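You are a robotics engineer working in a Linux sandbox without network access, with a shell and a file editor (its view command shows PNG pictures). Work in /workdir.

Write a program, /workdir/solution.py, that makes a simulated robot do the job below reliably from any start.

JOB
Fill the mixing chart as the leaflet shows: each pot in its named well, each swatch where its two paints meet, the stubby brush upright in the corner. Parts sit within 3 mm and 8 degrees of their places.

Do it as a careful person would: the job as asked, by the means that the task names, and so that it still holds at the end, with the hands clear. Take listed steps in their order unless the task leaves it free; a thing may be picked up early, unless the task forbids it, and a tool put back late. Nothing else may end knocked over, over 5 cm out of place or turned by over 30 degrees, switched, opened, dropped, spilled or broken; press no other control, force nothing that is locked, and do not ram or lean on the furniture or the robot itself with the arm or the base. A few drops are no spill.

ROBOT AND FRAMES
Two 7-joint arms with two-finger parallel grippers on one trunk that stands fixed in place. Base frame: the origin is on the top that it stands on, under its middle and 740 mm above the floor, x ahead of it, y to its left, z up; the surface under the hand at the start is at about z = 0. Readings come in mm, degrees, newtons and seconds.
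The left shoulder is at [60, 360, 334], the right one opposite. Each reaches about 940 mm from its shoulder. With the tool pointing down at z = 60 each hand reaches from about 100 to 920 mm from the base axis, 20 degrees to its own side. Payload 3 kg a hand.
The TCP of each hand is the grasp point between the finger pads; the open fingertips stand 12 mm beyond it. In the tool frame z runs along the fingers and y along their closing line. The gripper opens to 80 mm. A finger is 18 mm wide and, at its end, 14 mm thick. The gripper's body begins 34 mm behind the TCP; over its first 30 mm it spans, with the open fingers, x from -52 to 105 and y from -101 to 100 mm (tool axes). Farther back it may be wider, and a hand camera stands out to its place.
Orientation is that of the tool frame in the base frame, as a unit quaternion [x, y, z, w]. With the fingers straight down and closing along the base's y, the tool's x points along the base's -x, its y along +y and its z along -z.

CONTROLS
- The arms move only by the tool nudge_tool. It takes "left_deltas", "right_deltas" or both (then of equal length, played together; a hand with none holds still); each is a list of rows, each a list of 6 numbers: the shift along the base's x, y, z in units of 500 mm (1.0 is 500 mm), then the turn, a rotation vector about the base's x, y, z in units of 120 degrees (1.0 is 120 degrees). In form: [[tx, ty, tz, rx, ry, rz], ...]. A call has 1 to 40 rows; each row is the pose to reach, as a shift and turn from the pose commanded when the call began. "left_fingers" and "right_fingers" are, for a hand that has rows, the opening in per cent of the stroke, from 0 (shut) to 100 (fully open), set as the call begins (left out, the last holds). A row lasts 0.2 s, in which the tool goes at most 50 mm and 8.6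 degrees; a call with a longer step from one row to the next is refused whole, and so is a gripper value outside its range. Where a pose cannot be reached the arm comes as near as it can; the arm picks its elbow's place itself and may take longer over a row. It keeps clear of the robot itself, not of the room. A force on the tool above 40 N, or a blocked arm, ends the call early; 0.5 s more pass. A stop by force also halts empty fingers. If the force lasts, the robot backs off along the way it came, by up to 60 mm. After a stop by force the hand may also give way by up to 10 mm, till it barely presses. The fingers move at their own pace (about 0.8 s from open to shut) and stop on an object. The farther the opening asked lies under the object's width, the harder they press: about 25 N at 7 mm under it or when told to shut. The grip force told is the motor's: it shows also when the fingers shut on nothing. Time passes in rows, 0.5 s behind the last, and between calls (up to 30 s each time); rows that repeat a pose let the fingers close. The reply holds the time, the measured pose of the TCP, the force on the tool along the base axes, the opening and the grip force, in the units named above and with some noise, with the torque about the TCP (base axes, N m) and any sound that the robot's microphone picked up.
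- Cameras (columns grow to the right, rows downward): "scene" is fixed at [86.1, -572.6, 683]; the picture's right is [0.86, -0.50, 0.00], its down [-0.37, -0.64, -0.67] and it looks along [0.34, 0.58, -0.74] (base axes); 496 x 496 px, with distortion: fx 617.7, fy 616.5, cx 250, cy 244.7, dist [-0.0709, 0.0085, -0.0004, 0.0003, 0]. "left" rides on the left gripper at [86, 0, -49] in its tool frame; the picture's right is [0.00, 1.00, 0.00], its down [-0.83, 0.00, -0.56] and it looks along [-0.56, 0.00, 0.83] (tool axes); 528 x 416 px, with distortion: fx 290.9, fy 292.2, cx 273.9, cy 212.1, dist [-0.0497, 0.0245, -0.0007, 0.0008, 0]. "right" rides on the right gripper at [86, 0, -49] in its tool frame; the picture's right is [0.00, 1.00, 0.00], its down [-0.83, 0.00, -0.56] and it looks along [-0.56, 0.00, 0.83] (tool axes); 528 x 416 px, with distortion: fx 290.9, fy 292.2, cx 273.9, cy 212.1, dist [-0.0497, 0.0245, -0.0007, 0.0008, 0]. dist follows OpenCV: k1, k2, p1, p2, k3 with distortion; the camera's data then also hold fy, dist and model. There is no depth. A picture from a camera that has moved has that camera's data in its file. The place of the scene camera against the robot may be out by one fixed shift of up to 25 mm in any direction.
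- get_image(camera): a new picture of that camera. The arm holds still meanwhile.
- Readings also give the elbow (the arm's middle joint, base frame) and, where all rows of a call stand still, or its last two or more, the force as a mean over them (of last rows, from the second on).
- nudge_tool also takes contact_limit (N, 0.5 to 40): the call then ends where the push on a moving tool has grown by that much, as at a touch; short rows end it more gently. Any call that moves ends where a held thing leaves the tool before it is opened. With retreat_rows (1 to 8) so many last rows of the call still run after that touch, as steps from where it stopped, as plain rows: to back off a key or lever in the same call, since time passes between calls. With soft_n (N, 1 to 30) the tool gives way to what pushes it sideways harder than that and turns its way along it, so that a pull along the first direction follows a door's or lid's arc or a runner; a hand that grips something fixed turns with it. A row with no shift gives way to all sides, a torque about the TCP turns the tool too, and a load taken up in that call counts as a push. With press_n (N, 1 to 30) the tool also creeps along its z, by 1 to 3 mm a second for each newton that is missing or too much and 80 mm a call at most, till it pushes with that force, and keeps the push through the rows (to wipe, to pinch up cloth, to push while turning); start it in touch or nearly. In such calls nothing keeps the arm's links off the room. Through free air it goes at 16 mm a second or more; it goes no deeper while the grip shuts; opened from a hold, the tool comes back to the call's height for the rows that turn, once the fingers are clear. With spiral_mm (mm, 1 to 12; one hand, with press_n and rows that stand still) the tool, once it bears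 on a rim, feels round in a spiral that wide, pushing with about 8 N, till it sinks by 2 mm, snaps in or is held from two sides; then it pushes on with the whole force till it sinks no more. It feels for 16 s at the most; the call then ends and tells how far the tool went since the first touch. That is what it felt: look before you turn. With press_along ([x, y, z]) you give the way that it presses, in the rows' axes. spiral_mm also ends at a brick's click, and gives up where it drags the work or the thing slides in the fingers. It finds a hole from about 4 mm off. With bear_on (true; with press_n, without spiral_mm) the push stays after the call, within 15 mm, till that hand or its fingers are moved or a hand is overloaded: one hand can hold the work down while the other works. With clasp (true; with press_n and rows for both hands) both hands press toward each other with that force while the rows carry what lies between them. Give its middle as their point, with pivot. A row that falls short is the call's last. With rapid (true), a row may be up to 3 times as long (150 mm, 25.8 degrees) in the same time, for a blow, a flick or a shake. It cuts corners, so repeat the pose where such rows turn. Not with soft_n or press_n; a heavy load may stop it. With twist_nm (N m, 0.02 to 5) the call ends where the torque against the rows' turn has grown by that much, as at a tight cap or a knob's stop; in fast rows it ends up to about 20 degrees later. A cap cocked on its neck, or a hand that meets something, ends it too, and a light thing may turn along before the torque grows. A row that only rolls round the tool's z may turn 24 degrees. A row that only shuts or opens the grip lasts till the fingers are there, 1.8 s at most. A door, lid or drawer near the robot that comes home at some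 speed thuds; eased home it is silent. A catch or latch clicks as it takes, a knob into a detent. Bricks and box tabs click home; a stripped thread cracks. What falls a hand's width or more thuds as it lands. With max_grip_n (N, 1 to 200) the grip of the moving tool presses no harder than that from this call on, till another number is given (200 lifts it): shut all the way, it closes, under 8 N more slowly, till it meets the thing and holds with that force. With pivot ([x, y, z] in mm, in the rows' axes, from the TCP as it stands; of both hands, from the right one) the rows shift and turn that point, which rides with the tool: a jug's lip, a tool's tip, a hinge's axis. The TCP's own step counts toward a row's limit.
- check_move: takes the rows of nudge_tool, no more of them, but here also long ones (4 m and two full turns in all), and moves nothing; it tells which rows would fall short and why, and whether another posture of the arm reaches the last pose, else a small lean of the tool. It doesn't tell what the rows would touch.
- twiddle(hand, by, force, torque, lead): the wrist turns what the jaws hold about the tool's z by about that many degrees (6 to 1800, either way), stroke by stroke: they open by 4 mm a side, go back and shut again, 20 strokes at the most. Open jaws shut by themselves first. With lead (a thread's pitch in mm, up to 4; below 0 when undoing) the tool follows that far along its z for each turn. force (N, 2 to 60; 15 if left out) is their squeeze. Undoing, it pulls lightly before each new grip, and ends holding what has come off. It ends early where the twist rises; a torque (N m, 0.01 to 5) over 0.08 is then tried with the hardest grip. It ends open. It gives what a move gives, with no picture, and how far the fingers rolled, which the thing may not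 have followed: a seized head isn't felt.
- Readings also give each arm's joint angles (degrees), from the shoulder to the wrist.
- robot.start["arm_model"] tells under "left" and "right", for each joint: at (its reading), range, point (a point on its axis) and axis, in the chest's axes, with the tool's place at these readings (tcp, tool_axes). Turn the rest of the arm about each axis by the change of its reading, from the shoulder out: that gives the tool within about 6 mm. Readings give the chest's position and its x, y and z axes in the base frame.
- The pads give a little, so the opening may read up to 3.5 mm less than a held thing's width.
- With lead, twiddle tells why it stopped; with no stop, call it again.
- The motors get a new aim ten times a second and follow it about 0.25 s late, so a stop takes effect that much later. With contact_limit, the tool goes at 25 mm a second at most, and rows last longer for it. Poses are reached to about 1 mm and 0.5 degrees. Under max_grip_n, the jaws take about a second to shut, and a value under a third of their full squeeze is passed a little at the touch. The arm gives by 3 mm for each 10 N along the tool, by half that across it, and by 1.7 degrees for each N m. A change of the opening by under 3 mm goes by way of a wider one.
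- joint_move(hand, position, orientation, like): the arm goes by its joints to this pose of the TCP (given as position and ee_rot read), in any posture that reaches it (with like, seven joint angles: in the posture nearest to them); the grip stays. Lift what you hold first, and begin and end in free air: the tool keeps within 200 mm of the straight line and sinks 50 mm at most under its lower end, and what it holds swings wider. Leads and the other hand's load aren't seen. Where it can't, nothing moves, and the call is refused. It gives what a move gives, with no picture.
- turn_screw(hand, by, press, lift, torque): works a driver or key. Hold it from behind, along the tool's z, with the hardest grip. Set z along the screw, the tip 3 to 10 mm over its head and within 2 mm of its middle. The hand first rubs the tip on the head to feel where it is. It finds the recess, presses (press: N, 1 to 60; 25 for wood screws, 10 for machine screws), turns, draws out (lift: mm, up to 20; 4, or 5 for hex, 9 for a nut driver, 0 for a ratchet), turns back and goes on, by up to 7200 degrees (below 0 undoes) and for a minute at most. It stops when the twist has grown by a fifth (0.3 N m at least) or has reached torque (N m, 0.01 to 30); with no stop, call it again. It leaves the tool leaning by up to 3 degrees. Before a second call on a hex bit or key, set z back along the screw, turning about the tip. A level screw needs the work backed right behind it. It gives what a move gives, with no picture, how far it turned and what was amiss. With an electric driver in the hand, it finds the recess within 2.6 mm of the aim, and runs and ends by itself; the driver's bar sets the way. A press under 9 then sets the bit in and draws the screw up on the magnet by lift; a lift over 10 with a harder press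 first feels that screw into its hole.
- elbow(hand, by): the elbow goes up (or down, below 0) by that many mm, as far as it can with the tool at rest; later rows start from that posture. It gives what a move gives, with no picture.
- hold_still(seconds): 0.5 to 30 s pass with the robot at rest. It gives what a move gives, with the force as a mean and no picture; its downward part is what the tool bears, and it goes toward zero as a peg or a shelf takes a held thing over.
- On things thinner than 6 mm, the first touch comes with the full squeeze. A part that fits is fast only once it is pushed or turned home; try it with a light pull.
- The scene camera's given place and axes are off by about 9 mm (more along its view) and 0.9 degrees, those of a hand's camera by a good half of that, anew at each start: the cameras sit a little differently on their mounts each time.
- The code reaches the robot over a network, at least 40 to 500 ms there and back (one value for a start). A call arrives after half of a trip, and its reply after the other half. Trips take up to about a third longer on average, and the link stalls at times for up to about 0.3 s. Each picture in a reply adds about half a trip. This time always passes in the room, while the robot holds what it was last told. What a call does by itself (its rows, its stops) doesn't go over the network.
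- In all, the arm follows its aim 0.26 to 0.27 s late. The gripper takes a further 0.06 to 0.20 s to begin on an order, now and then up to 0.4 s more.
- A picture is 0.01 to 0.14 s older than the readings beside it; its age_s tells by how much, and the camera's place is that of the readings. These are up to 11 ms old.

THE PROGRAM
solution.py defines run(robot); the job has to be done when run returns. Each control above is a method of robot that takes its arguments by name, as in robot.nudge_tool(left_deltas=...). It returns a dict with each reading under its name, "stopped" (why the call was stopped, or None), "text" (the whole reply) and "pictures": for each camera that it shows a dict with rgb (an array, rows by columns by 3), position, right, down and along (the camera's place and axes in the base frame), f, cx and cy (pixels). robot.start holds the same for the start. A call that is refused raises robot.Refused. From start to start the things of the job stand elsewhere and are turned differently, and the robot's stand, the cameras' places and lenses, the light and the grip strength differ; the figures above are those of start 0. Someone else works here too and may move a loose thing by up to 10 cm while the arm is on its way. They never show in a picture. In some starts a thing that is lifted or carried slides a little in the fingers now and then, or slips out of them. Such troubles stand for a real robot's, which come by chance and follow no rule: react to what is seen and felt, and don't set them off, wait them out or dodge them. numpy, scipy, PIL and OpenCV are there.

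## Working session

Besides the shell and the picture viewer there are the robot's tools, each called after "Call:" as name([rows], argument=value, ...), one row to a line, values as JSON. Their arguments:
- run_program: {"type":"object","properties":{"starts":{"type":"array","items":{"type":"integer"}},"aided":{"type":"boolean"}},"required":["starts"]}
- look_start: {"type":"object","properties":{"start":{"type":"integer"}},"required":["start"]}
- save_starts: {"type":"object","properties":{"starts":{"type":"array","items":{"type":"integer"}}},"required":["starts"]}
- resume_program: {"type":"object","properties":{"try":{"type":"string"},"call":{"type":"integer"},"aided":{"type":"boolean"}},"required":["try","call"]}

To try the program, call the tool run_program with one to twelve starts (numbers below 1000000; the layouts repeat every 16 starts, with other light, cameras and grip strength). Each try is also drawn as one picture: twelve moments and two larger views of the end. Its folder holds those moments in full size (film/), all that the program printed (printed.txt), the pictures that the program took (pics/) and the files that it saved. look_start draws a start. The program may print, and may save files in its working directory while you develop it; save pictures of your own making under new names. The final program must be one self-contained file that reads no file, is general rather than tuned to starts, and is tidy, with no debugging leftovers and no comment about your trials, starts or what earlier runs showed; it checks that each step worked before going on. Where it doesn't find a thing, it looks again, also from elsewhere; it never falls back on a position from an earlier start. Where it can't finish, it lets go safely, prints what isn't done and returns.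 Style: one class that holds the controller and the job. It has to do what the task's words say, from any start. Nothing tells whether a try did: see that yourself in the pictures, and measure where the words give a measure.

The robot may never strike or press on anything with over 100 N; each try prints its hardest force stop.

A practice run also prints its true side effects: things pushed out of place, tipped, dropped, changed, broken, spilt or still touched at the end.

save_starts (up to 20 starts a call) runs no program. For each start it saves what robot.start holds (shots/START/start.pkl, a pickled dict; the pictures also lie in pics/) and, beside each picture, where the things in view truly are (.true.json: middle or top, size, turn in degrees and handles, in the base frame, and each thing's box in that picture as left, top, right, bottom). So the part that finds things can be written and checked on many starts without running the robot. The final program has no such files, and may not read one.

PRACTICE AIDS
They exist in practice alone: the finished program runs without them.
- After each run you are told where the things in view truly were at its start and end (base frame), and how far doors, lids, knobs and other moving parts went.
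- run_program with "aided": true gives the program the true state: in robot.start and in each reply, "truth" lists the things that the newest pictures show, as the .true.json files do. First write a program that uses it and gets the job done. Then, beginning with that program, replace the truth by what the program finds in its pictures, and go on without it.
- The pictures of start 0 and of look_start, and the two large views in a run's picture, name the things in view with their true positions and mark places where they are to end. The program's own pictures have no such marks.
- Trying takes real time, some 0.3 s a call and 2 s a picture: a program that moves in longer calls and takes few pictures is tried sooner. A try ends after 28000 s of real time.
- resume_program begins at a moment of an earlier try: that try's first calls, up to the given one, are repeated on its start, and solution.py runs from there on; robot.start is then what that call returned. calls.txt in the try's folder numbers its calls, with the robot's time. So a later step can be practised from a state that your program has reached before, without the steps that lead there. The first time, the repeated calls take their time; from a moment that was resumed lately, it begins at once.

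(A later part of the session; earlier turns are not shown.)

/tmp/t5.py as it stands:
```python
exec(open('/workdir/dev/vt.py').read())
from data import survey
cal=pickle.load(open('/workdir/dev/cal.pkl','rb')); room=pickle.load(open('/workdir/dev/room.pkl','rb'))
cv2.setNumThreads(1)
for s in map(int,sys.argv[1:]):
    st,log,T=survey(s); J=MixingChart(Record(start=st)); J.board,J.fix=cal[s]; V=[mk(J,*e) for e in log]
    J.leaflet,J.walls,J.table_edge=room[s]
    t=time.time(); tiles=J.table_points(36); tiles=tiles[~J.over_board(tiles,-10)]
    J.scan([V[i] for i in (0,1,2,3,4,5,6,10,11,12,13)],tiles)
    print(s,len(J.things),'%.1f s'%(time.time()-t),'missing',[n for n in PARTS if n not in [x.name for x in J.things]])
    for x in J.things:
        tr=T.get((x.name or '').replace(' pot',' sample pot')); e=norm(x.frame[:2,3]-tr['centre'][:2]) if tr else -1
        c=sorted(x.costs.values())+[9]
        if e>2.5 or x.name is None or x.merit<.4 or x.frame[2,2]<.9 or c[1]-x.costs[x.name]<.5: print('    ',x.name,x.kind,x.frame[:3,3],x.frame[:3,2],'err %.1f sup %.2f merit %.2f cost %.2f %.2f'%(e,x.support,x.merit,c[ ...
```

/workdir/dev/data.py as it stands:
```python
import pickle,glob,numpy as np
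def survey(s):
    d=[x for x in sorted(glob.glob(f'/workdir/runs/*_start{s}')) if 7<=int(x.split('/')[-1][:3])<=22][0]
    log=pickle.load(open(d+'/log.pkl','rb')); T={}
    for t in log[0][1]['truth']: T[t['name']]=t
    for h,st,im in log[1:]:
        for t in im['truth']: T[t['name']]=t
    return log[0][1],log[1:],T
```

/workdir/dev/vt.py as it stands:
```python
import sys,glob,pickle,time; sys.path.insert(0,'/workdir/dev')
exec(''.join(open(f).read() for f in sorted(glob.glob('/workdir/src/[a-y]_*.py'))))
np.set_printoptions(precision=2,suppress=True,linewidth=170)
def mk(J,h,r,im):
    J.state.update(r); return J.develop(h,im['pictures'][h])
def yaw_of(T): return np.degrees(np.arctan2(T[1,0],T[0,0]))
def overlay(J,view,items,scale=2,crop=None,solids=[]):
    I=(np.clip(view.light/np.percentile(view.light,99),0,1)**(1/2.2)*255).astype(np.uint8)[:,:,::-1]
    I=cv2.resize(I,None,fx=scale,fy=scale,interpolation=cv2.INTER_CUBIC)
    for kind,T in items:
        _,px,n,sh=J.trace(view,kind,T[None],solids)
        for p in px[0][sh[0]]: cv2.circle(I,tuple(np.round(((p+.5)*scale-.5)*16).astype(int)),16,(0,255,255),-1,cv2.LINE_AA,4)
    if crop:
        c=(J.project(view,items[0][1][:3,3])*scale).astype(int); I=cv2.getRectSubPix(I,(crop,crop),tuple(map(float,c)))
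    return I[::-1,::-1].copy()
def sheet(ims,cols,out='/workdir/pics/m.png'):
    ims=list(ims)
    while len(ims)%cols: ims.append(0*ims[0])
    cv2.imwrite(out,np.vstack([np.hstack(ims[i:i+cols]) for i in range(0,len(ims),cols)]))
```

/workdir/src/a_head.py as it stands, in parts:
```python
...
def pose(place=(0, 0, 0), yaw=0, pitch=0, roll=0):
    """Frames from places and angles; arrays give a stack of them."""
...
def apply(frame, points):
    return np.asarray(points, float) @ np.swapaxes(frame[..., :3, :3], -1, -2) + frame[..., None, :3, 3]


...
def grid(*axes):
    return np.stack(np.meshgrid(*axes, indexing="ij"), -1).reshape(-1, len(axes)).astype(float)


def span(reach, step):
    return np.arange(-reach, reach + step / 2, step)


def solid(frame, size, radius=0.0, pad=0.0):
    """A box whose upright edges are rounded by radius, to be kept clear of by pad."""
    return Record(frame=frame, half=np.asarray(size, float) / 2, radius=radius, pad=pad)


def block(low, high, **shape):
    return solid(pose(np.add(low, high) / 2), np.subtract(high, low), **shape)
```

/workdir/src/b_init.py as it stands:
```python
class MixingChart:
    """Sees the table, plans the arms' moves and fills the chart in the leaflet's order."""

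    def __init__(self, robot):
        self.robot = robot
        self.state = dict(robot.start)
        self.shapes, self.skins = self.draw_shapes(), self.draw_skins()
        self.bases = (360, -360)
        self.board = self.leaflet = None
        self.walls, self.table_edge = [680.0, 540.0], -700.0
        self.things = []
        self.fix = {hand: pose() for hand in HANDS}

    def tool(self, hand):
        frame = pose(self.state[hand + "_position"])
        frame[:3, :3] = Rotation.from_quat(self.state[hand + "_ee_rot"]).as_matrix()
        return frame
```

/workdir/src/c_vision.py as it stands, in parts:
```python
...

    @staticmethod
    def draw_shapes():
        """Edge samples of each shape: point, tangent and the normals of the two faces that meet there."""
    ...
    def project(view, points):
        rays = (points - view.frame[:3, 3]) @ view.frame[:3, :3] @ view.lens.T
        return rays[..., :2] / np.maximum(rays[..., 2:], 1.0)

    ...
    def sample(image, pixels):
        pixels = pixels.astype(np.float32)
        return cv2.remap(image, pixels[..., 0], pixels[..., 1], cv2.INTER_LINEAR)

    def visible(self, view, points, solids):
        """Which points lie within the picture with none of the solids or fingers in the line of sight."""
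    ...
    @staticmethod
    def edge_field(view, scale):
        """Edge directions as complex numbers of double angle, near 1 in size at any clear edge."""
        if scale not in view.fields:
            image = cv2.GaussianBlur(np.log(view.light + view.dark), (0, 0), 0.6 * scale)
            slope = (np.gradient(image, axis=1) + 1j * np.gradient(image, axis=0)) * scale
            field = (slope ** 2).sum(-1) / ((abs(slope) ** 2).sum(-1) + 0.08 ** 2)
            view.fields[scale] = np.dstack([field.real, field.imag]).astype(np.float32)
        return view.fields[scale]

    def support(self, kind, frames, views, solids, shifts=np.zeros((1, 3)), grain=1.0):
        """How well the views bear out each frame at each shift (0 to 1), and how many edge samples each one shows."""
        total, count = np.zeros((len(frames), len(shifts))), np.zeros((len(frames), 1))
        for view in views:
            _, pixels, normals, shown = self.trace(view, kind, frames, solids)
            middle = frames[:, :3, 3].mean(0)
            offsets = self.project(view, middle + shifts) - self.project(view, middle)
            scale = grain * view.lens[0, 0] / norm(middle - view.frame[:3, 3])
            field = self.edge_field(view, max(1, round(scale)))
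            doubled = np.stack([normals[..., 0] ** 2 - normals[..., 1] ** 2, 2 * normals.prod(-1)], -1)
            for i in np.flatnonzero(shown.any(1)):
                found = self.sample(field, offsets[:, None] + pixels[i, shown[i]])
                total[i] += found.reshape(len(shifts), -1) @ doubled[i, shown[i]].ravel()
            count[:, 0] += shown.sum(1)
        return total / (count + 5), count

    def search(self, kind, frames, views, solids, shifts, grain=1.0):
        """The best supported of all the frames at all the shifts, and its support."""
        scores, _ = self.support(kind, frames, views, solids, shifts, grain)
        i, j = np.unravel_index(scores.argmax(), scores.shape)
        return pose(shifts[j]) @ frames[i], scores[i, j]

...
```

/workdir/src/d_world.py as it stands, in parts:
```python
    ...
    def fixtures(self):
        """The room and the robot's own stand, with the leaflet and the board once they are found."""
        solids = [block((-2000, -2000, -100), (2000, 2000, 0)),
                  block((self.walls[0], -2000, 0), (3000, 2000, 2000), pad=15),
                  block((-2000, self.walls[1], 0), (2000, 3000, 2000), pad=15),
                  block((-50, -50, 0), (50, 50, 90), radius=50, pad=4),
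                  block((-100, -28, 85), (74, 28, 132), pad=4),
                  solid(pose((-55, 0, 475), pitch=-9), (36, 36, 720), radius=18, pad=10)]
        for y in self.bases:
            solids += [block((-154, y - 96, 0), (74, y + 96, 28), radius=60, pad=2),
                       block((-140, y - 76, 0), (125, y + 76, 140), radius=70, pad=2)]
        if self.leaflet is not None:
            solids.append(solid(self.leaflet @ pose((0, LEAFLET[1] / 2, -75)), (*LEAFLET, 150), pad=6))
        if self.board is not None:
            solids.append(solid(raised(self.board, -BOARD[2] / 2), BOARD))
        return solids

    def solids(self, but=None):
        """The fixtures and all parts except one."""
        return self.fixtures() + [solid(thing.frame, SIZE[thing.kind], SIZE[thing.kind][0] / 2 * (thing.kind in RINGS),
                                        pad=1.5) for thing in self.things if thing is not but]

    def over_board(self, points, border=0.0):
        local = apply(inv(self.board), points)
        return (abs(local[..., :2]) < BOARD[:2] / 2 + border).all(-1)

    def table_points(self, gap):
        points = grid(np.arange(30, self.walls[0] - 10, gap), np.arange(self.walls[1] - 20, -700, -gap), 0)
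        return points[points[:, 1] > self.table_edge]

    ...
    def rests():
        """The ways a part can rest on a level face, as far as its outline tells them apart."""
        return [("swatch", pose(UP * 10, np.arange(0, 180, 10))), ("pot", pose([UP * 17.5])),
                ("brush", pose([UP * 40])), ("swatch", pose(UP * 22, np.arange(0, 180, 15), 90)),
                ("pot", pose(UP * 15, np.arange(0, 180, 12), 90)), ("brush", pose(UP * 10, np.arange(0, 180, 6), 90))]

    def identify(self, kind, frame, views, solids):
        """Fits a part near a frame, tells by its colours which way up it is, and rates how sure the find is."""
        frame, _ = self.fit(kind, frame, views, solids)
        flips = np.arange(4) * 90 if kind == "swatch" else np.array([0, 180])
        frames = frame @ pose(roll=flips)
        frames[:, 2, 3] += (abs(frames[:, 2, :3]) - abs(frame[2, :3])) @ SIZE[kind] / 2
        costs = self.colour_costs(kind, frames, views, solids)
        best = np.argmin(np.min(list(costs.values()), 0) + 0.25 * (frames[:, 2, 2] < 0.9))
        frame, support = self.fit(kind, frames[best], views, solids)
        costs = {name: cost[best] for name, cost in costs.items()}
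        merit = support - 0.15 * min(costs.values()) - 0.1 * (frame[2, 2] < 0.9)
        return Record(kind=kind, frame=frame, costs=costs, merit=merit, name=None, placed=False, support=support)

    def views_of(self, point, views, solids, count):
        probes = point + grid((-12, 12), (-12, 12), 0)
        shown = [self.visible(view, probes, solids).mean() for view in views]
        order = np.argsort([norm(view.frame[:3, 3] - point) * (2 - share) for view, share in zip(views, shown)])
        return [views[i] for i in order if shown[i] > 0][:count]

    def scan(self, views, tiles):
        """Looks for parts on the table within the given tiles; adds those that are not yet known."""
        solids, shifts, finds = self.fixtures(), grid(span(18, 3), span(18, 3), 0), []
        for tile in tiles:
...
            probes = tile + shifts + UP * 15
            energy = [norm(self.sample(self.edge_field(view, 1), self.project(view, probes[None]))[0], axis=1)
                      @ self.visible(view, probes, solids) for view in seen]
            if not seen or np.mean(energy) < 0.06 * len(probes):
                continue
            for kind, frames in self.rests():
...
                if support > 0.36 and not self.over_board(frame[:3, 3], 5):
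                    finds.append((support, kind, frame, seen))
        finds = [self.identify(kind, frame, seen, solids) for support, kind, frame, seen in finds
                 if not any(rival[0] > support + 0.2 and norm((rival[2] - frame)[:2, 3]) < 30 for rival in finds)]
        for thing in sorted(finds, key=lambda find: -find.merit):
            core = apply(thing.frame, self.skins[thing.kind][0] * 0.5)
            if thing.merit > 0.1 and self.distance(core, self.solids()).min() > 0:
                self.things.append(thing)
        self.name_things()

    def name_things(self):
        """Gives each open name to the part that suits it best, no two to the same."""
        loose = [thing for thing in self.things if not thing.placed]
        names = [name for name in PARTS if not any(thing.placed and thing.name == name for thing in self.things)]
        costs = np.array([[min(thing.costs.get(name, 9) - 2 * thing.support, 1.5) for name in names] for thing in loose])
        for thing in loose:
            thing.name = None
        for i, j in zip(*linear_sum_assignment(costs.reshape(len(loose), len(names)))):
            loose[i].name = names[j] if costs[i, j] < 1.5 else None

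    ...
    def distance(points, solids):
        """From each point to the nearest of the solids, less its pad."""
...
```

View /workdir/pics/m.png

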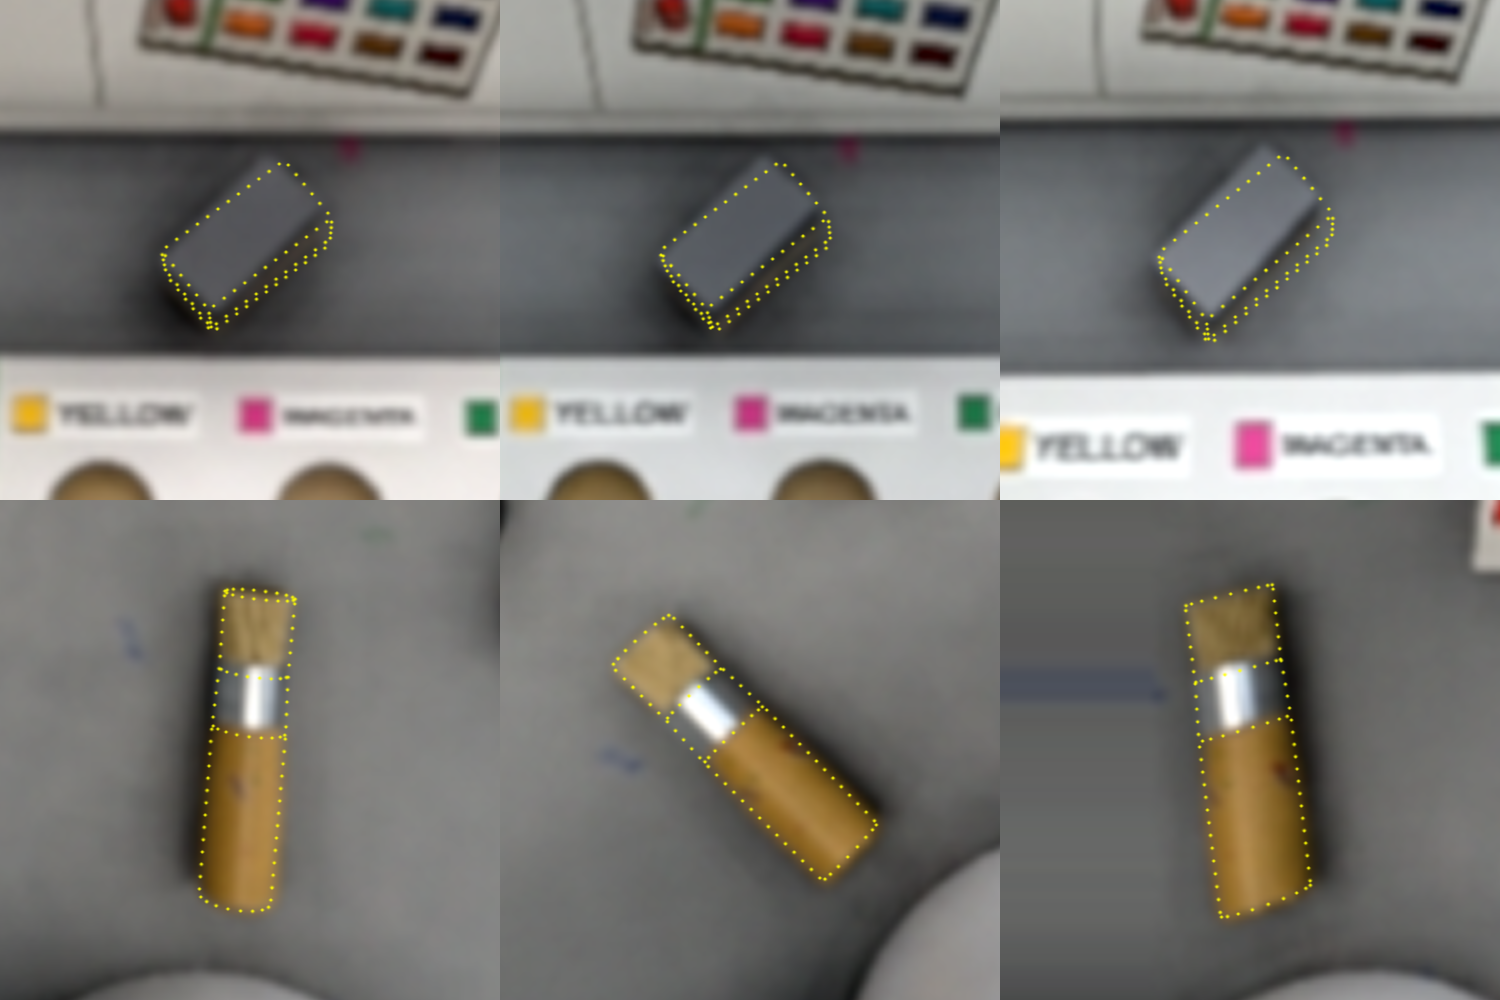

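```bash
cd /workdir/src; python3 - <<'EOF'
s=open('d_world.py').read()
i=s.index('    def scan('); j=s.index('    def name_things(')
s=s[:i]+'''    def clutter(self, tile, views):
        """How much outline that is neither known nor a straight line the views show around a point of the table."""
        solids = [solid(body.frame, 2 * body.half + 6) for body in self.solids()]
        probes, amounts = tile + grid(span(30, 2), span(30, 2), 15), []
        for view in self.views_of(tile + UP * 20, views, self.fixtures(), 2):
            field = self.sample(self.edge_field(view, 1), self.project(view, probes[None]))[0]
            field *= self.visible(view, probes, solids)[:, None]
            amounts.append(norm(field, axis=1).mean() - norm(field.mean(0)))
        return max(amounts, default=0)

    def has_room(self, kind, frame):
        return self.distance(apply(frame, self.skins[kind][0] * 0.6), self.solids()).min() > 0

    def scan(self, views, tiles):
        """Looks for parts on the table within the given tiles, and adds those that are not yet known."""
        shifts, finds = grid(span(21, 3), span(21, 3), 0), []

        def accept(least):
            for thing in sorted(finds, key=lambda find: -find.merit):
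                if thing.merit > least and self.has_room(thing.kind, thing.frame):
                    self.things.append(thing)

        amounts = np.array([self.clutter(tile, views) for tile in tiles])
        for tile in tiles[np.argsort(-amounts)[:np.count_nonzero(amounts > 0.03)]]:
            if self.clutter(tile, views) > 0.03:
                solids = self.solids()
                seen = self.views_of(tile + UP * 20, views, solids, 3)
                self.ntiles += 1
                for kind, frames in self.rests():
                    frame, support = self.search(kind, pose(tile) @ frames, seen[:2], solids, shifts, grain=1.7)
                    if support > 0.33 and self.has_room(kind, frame):
                        finds.append(self.identify(kind, frame, seen, solids))
                accept(0.5)
        accept(0.15)
        self.name_things()

'''+s[j:]
s=s.replace('''block((-154, y - 96, 0), (74, y + 96, 28), radius=60, pad=2),
                       block((-140, y - 76, 0), (125, y + 76, 140), radius=70, pad=2)]''','''block((-94, y - 96, 0), (134, y + 96, 28), radius=72, pad=2),
                       block((-80, y - 72, 0), (130, y + 72, 140), radius=70, pad=2)]''')
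open('d_world.py','w').write(s)
EOF
sed -i 's/t=time.time(); tiles/J.ntiles=0; t=time.time(); tiles/; s/print(s,len(J.things),/print(s,J.ntiles,len(J.things),/; s/e>2.5/e>4/' /tmp/t5.py
export OMP_NUM_THREADS=1 OPENBLAS_NUM_THREADS=1; (python3 /tmp/t5.py 0 1 2 3 4 5 6 7 > /tmp/o1 2>&1 & python3 /tmp/t5.py 8 9 10 11 12 13 14 15 > /tmp/o2 2>&1; wait); cat /tmp/o1 /tmp/o2
```

```text
0 373 20 60.0 s missing []
1 410 20 65.4 s missing []
2 435 20 70.6 s missing []
3 387 20 59.5 s missing []
     grey swatch swatch [452.97  93.37  10.  ] [-0.  0.  1.] err 1.6 sup 0.53 merit 0.35 cost 1.23 3.07
4 374 20 61.8 s missing []
5 446 20 70.9 s missing []
     brush brush [507.08 151.67  40.  ] [0. 0. 1.] err -1.0 sup 0.51 merit 0.30 cost 1.40 9.00
6 389 21 67.1 s missing []
     None swatch [ 672.26 -551.65   10.  ] [ 0. -0.  1.] err -1.0 sup 0.39 merit 0.16 cost 1.57 2.77
7 406 19 66.6 s missing ['brush']
8 439 21 67.8 s missing []
     brush brush [498.5  -23.83  40.  ] [0. 0. 1.] err -1.0 sup 0.57 merit 0.39 cost 1.22 9.00
     black pot pot [270.91 348.73  17.5 ] [-0. -0.  1.] err 3.1 sup 0.65 merit 0.37 cost 1.82 4.14
     None swatch [ 225.9  -602.01   10.  ] [-0.  0. -1.] err -1.0 sup 0.43 merit 0.16 cost 1.12 1.16
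9 399 20 67.2 s missing []
10 403 20 66.7 s missing []
11 388 20 62.1 s missing []
12 453 20 70.1 s missing []
13 413 20 69.4 s missing []
14 391 20 64.6 s missing []
15 449 20 70.2 s missing []
```

```bash
cat > /tmp/t6.py <<'EOF'
exec(open('/workdir/dev/vt.py').read())
from data import survey
cal=pickle.load(open('/workdir/dev/cal.pkl','rb')); room=pickle.load(open('/workdir/dev/room.pkl','rb'))
ims=[]
for s,i in ((3,5),(2,3),(7,11),(12,2),(5,5),(15,11)):
    st,log,T=survey(s); J=MixingChart(Record(start=st)); J.board,J.fix=cal[s]; V=[mk(J,*e) for e in log]
    f=norm(J.edge_field(V[i],1),axis=-1); ims.append(np.dstack([(f*255).astype(np.uint8)[::-1,::-1]]*3)); print(np.percentile(f,[10,30,50]))
    if s==7:
        J.leaflet,J.walls,J.table_edge=room[s]; J.ntiles=0
        J.scan([V[i] for i in (0,1,2,3,4,5,6,10,11,12,13)],grid((174,210),(370,406),0)); print([(t.kind,t.frame[:3,3],t.merit,t.name) for t in J.things])
        for tile in grid((174,210),(370,406),0):
            sol=J.solids(); seen=J.views_of(tile+UP*20,[V[i] for i in (0,1,2,3,4,5,6,10,11,12,13)],sol,3)
            for kind,fr in J.rests():
                f,q=J.search(kind,pose(tile)@fr,seen[:2],sol,grid(span(21,3),span(21,3),0),1.7); x=J.identify(kind,f,seen,sol); print(kind,f[:3,3],'%.2f'%q,J.has_room(kind,f),'%.2f %.2f'%(x.support,x.merit))
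sheet(ims,3)
EOF
python3 /tmp/t6.py
```

```text
[0.01 0.03 0.15]
[0.01 0.03 0.1 ]
[0.01 0.03 0.09]
[('brush', array([190.46, 392.09,  10.  ]), np.float64(0.2230509345641122), 'brush')]
swatch [174. 385.  10.] 0.50 False 0.55 0.19
pot [165.  382.   17.5] 0.16 False 0.17 -0.34
brush [153. 349.  40.] 0.13 True 0.15 -0.34
swatch [156. 385.  22.] 0.17 False 0.19 -0.31
pot [165. 382.  15.] 0.25 False 0.22 -0.45
brush [192. 391.  10.] 0.48 False 0.39 -0.04
swatch [174. 385.  10.] 0.54 False 0.55 0.19
pot [183.  385.   17.5] 0.11 False 0.08 -0.42
brush [195. 409.  40.] 0.13 True 0.11 -0.35
swatch [183. 388.  22.] 0.27 False 0.06 -0.41
pot [180. 385.  15.] 0.29 False 0.08 -0.58
brush [192. 391.  10.] 0.51 False 0.39 -0.04
swatch [210. 391.  10.] 0.40 False 0.36 -0.08
pot [219.  349.   17.5] 0.11 True 0.06 -0.45
brush [222. 391.  40.] 0.10 False 0.12 -0.31
swatch [222. 349.  22.] 0.13 True 0.05 -0.32
pot [219. 391.  15.] 0.14 False 0.10 -0.56
brush [192. 391.  10.] 0.48 False 0.39 -0.14
swatch [207. 400.  10.] 0.40 False 0.36 -0.16
pot [216.  412.   17.5] 0.17 False 0.14 -0.39
brush [231. 412.  40.] 0.14 False 0.08 -0.33
swatch [222. 400.  22.] 0.19 False 0.10 -0.29
pot [216. 388.  15.] 0.31 False 0.13 -0.54
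brush [192. 391.  10.] 0.49 False 0.39 -0.04
[0.01 0.03 0.13]
[0.01 0.03 0.11]
[0.01 0.04 0.09]
```

View /workdir/pics/m.png

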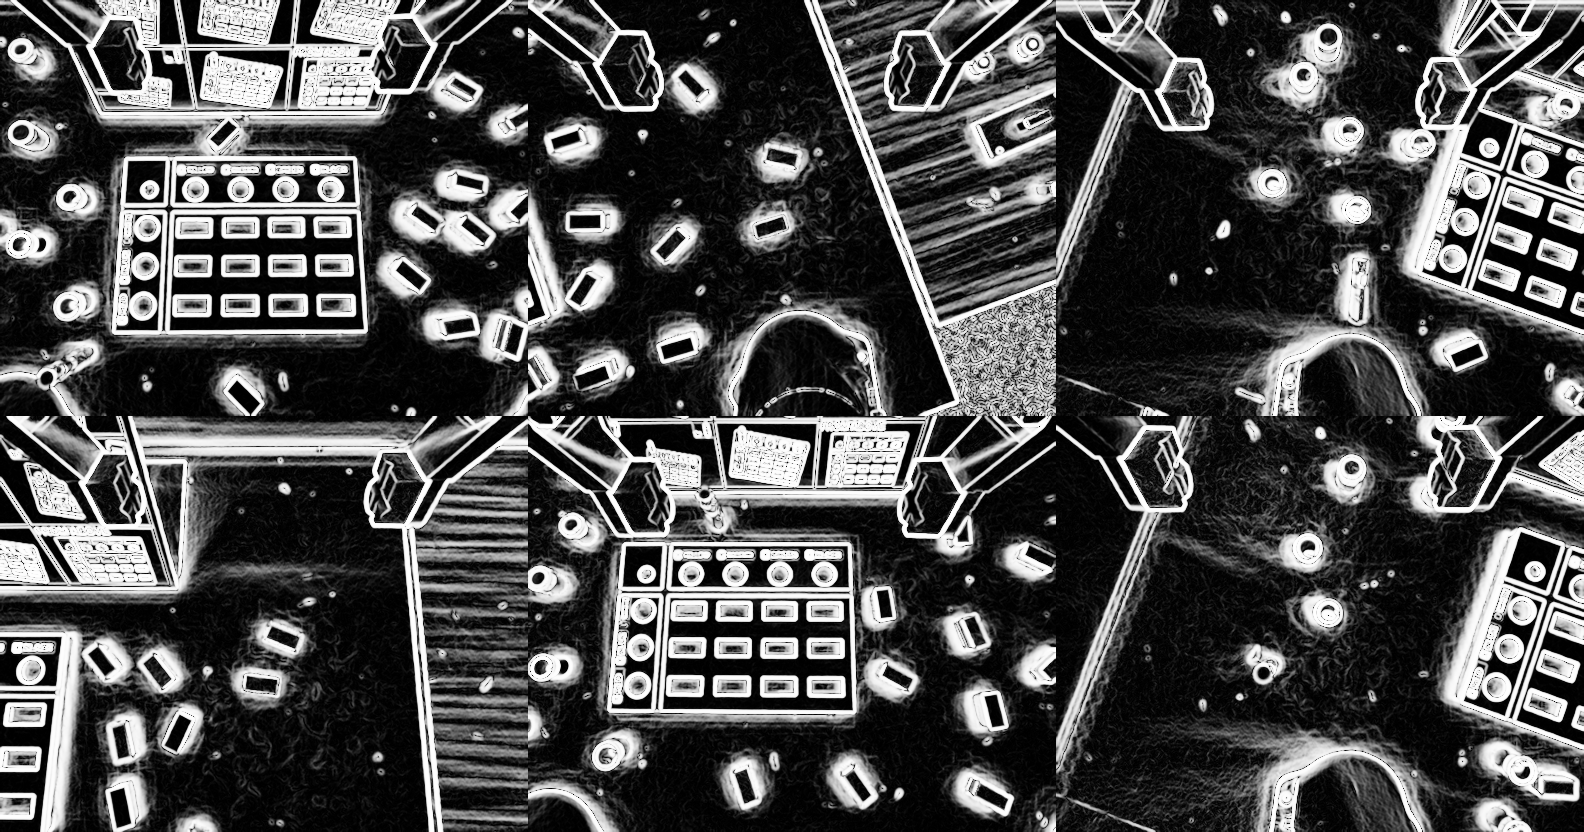

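```bash
cd /workdir/src; python3 - <<'EOF'
s=open('c_vision.py').read()
i=s.index('    def edge_field('); j=s.index('    def support(')
s=s[:i]+'''    def edge_field(view, scale):
        """Edge directions as vectors of double angle: 1 long on a clear edge, fading over about scale pixels."""
        if scale not in view.fields:
            image = cv2.GaussianBlur(np.log(view.light + view.dark), (0, 0), 0.3 * scale)
            down, right = np.array(np.gradient(image, axis=(0, 1))) * np.sqrt(scale)
            thin = cv2.Canny((1000 * right).astype(np.int16), (1000 * down).astype(np.int16), 35, 50, L2gradient=True)
            field = np.dstack([(right ** 2 - down ** 2).sum(-1), 2 * (right * down).sum(-1)])
            field *= (thin > 0)[..., None] / (norm(field, axis=-1, keepdims=True) + 0.08 ** 2)
            field = cv2.GaussianBlur(field.astype(np.float32), (0, 0), scale) * (2.8 * scale)
            view.fields[scale] = field / np.maximum(norm(field, axis=-1, keepdims=True), 1)
        return view.fields[scale]

'''+s[j:]
s=s.replace("field = self.edge_field(view, max(1, round(scale)))","field = self.edge_field(view, max(1, round(2 * scale) / 2))")
s=s.replace('''            offsets = self.project(view, middle + shifts) - self.project(view, middle)
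''','''            offsets = (self.project(view, middle + shifts) - self.project(view, middle)).astype(np.float32)
''')
s=s.replace('''                found = self.sample(field, offsets[:, None] + pixels[i, shown[i]])
                total[i] += found.reshape(len(shifts), -1) @ doubled[i, shown[i]].ravel()
''','''                u, v = pixels[i, shown[i]].T.astype(np.float32)
                found = cv2.remap(field, offsets[:, :1] + u, offsets[:, 1:] + v, cv2.INTER_LINEAR)
                total[i] += found.reshape(len(shifts), -1) @ doubled[i, shown[i]].ravel().astype(np.float32)
''')
open('c_vision.py','w').write(s)
s=open('d_world.py').read()
s=s.replace('''        """The fixtures and all parts except one."""
        return self.fixtures() + [solid(thing.frame, SIZE[thing.kind], SIZE[thing.kind][0] / 2 * (thing.kind in RINGS),
                                        pad=1.5) for thing in self.things if thing is not but]
''','''        """The fixtures and all known parts except one."""
        return self.fixtures() + [self.body_of(name, frame) for name, frame in self.frames.items() if name != but]

    @staticmethod
    def body_of(name, frame):
        kind = PARTS[name][0]
        return solid(frame, SIZE[kind], SIZE[kind][0] / 2 * (kind in RINGS), pad=1.5)
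''')
i=s.index('        costs = {name: cost[best]'); j=s.index('    def views_of(')
s=s[:i]+'''        return [Record(name=name, frame=frame, merit=support - 0.15 * cost[best] - 0.05 * (frame[2, 2] < 0.9), support=support, cost=cost[best])
                for name, cost in costs.items() if cost[best] < 2.8]

'''+s[j:]
i=s.index('        def accept('); j=s.index('    @staticmethod\n    def distance(')
s=s[:i]+'''        def accept(least):
            for find in sorted(finds, key=lambda entry: -entry.merit):
                if find.merit > least and find.name not in self.frames and self.has_room(PARTS[find.name][0], find.frame):
                    self.frames[find.name] = find.frame
                    self.finds[find.name] = find

        amounts = np.array([self.clutter(tile, views) for tile in tiles])
        for tile in tiles[np.argsort(-amounts)[:np.count_nonzero(amounts > 0.03)]]:
            wanted = {PARTS[name][0] for name in PARTS if name not in self.frames}
            if wanted and self.clutter(tile, views) > 0.03:
                solids = self.solids()
                seen = self.views_of(tile + UP * 20, views, solids, 3)
                self.ntiles += 1
                for kind, frames in (rest for rest in self.rests() if rest[0] in wanted):
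                    frame, support = self.search(kind, pose(tile) @ frames, seen[:2], solids, shifts, grain=1.7)
                    if support > 0.3 and self.has_room(kind, frame):
                        finds += self.identify(kind, frame, seen, solids)
                accept(0.45)
        accept(0.1)
        self.allfinds = finds

'''+s[j:]
open('d_world.py','w').write(s)
s=open('b_init.py').read()
s=s.replace("self.things = []","self.frames = {}; self.finds = {}")
open('b_init.py','w').write(s)
EOF
cat > /tmp/t5.py <<'EOF'
exec(open('/workdir/dev/vt.py').read())
from data import survey
cal=pickle.load(open('/workdir/dev/cal.pkl','rb')); room=pickle.load(open('/workdir/dev/room.pkl','rb'))
cv2.setNumThreads(1)
for s in map(int,sys.argv[1:]):
    st,log,T=survey(s); J=MixingChart(Record(start=st)); J.board,J.fix=cal[s]; V=[mk(J,*e) for e in log]
    J.leaflet,J.walls,J.table_edge=room[s]; VV=[V[i] for i in (0,1,2,3,4,5,6,10,11,12,13)]
    J.ntiles=0; t=time.time(); tiles=J.table_points(36); tiles=tiles[~J.over_board(tiles,-10)]
    J.scan(VV,tiles); F=J.frames
    false=max([f.merit for f in J.allfinds if f.name not in F or norm((f.frame-F[f.name])[:2,3])>25]+[0])
    t=time.time()-t; J.frames={}; cl=min((max(J.clutter(tl,VV) for tl in tiles[np.argsort(norm(tiles-f[:3,3],axis=1))[:2]]),n) for n,f in F.items())
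    print(s,J.ntiles,'%.1f s'%t,'missing',[n for n in PARTS if n not in F],'false %.2f'%false,'min clutter %.3f %s'%cl)
    for x in J.finds.values():
        tr=T.get(x.name.replace(' pot',' sample pot')); e=norm(x.frame[:2,3]-tr['centre'][:2]) if tr else -1
        ey=(yaw_of(x.frame)-tr['yaw']+90)%180-90 if tr and 'swatch' in x.name else 0
        if e>3.5 or abs(ey)>4 or x.merit<.35 or x.frame[2,2]<.9: print('    ',x.name,x.frame[:3,3],x.frame[:3,2],'err %.1f %.0f sup %.2f merit %.2f cost %.2f'%(e,ey,x.support,x.merit,x.cost))
    pickle.dump((J.board,J.fix,room[s],F),open(f'/workdir/dev/world{s}.pkl','wb'))
EOF
export OMP_NUM_THREADS=1 OPENBLAS_NUM_THREADS=1; (python3 /tmp/t5.py 0 1 2 3 4 5 6 7 > /tmp/o1 2>&1 & python3 /tmp/t5.py 8 9 10 11 12 13 14 15 > /tmp/o2 2>&1; wait); cat /tmp/o1 /tmp/o2
```

```text
0 142 15.2 s missing [] false 0.00 min clutter 0.072 orange swatch
1 176 13.8 s missing [] false 0.00 min clutter 0.120 violet swatch
2 204 20.8 s missing [] false 0.14 min clutter 0.097 orange swatch
3 151 16.1 s missing [] false 0.00 min clutter 0.093 teal swatch
     red pot [357.99 295.44  17.5 ] [0. 0. 1.] err 1.2 0 sup 0.63 merit 0.31 cost 2.16
     grey swatch [452.97  93.37  10.  ] [-0.  0.  1.] err 1.6 -9 sup 0.44 merit 0.25 cost 1.23
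4 129 12.2 s missing [] false 0.00 min clutter 0.069 leaf green swatch
     navy swatch [524.54 -82.95  10.  ] [-0. -0.  1.] err 0.5 0 sup 0.45 merit 0.30 cost 1.00
5 188 23.2 s missing [] false 0.13 min clutter 0.094 navy swatch
     brush [507.08 151.67  40.  ] [0. 0. 1.] err -1.0 0 sup 0.50 merit 0.29 cost 1.41
6 143 18.2 s missing [] false 0.13 min clutter 0.107 mint swatch
7 167 19.3 s missing [] false 0.00 min clutter 0.096 orange swatch
     brush [190.46 392.09  10.  ] [ 0.97  0.25 -0.  ] err -1.0 0 sup 0.52 merit 0.24 cost 1.51
8 207 22.5 s missing [] false 0.15 min clutter 0.092 brown swatch
     black pot [270.91 348.73  17.5 ] [-0. -0.  1.] err 3.1 0 sup 0.62 merit 0.35 cost 1.82
     brush [498.5  -23.83  40.  ] [0. 0. 1.] err -1.0 0 sup 0.53 merit 0.34 cost 1.22
9 151 16.4 s missing [] false 0.00 min clutter 0.107 violet swatch
     red pot [ 77.4  496.07  17.5 ] [-0. -0.  1.] err 1.4 0 sup 0.64 merit 0.30 cost 2.23
10 191 14.6 s missing [] false 0.13 min clutter 0.119 mint swatch
11 133 12.5 s missing [] false 0.00 min clutter 0.091 brown swatch
12 178 17.5 s missing [] false 0.00 min clutter 0.101 pale pink swatch
13 155 15.6 s missing [] false 0.09 min clutter 0.113 orange swatch
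14 156 18.6 s missing [] false 0.00 min clutter 0.116 crimson swatch
     green pot [210.87 400.16  17.5 ] [0. 0. 1.] err 0.9 0 sup 0.59 merit 0.34 cost 1.69
     navy swatch [ 604.76 -130.62   10.  ] [-0.  0.  1.] err 1.4 -0 sup 0.48 merit 0.28 cost 1.35
15 195 17.7 s missing [] false 0.06 min clutter 0.075 leaf green swatch
```

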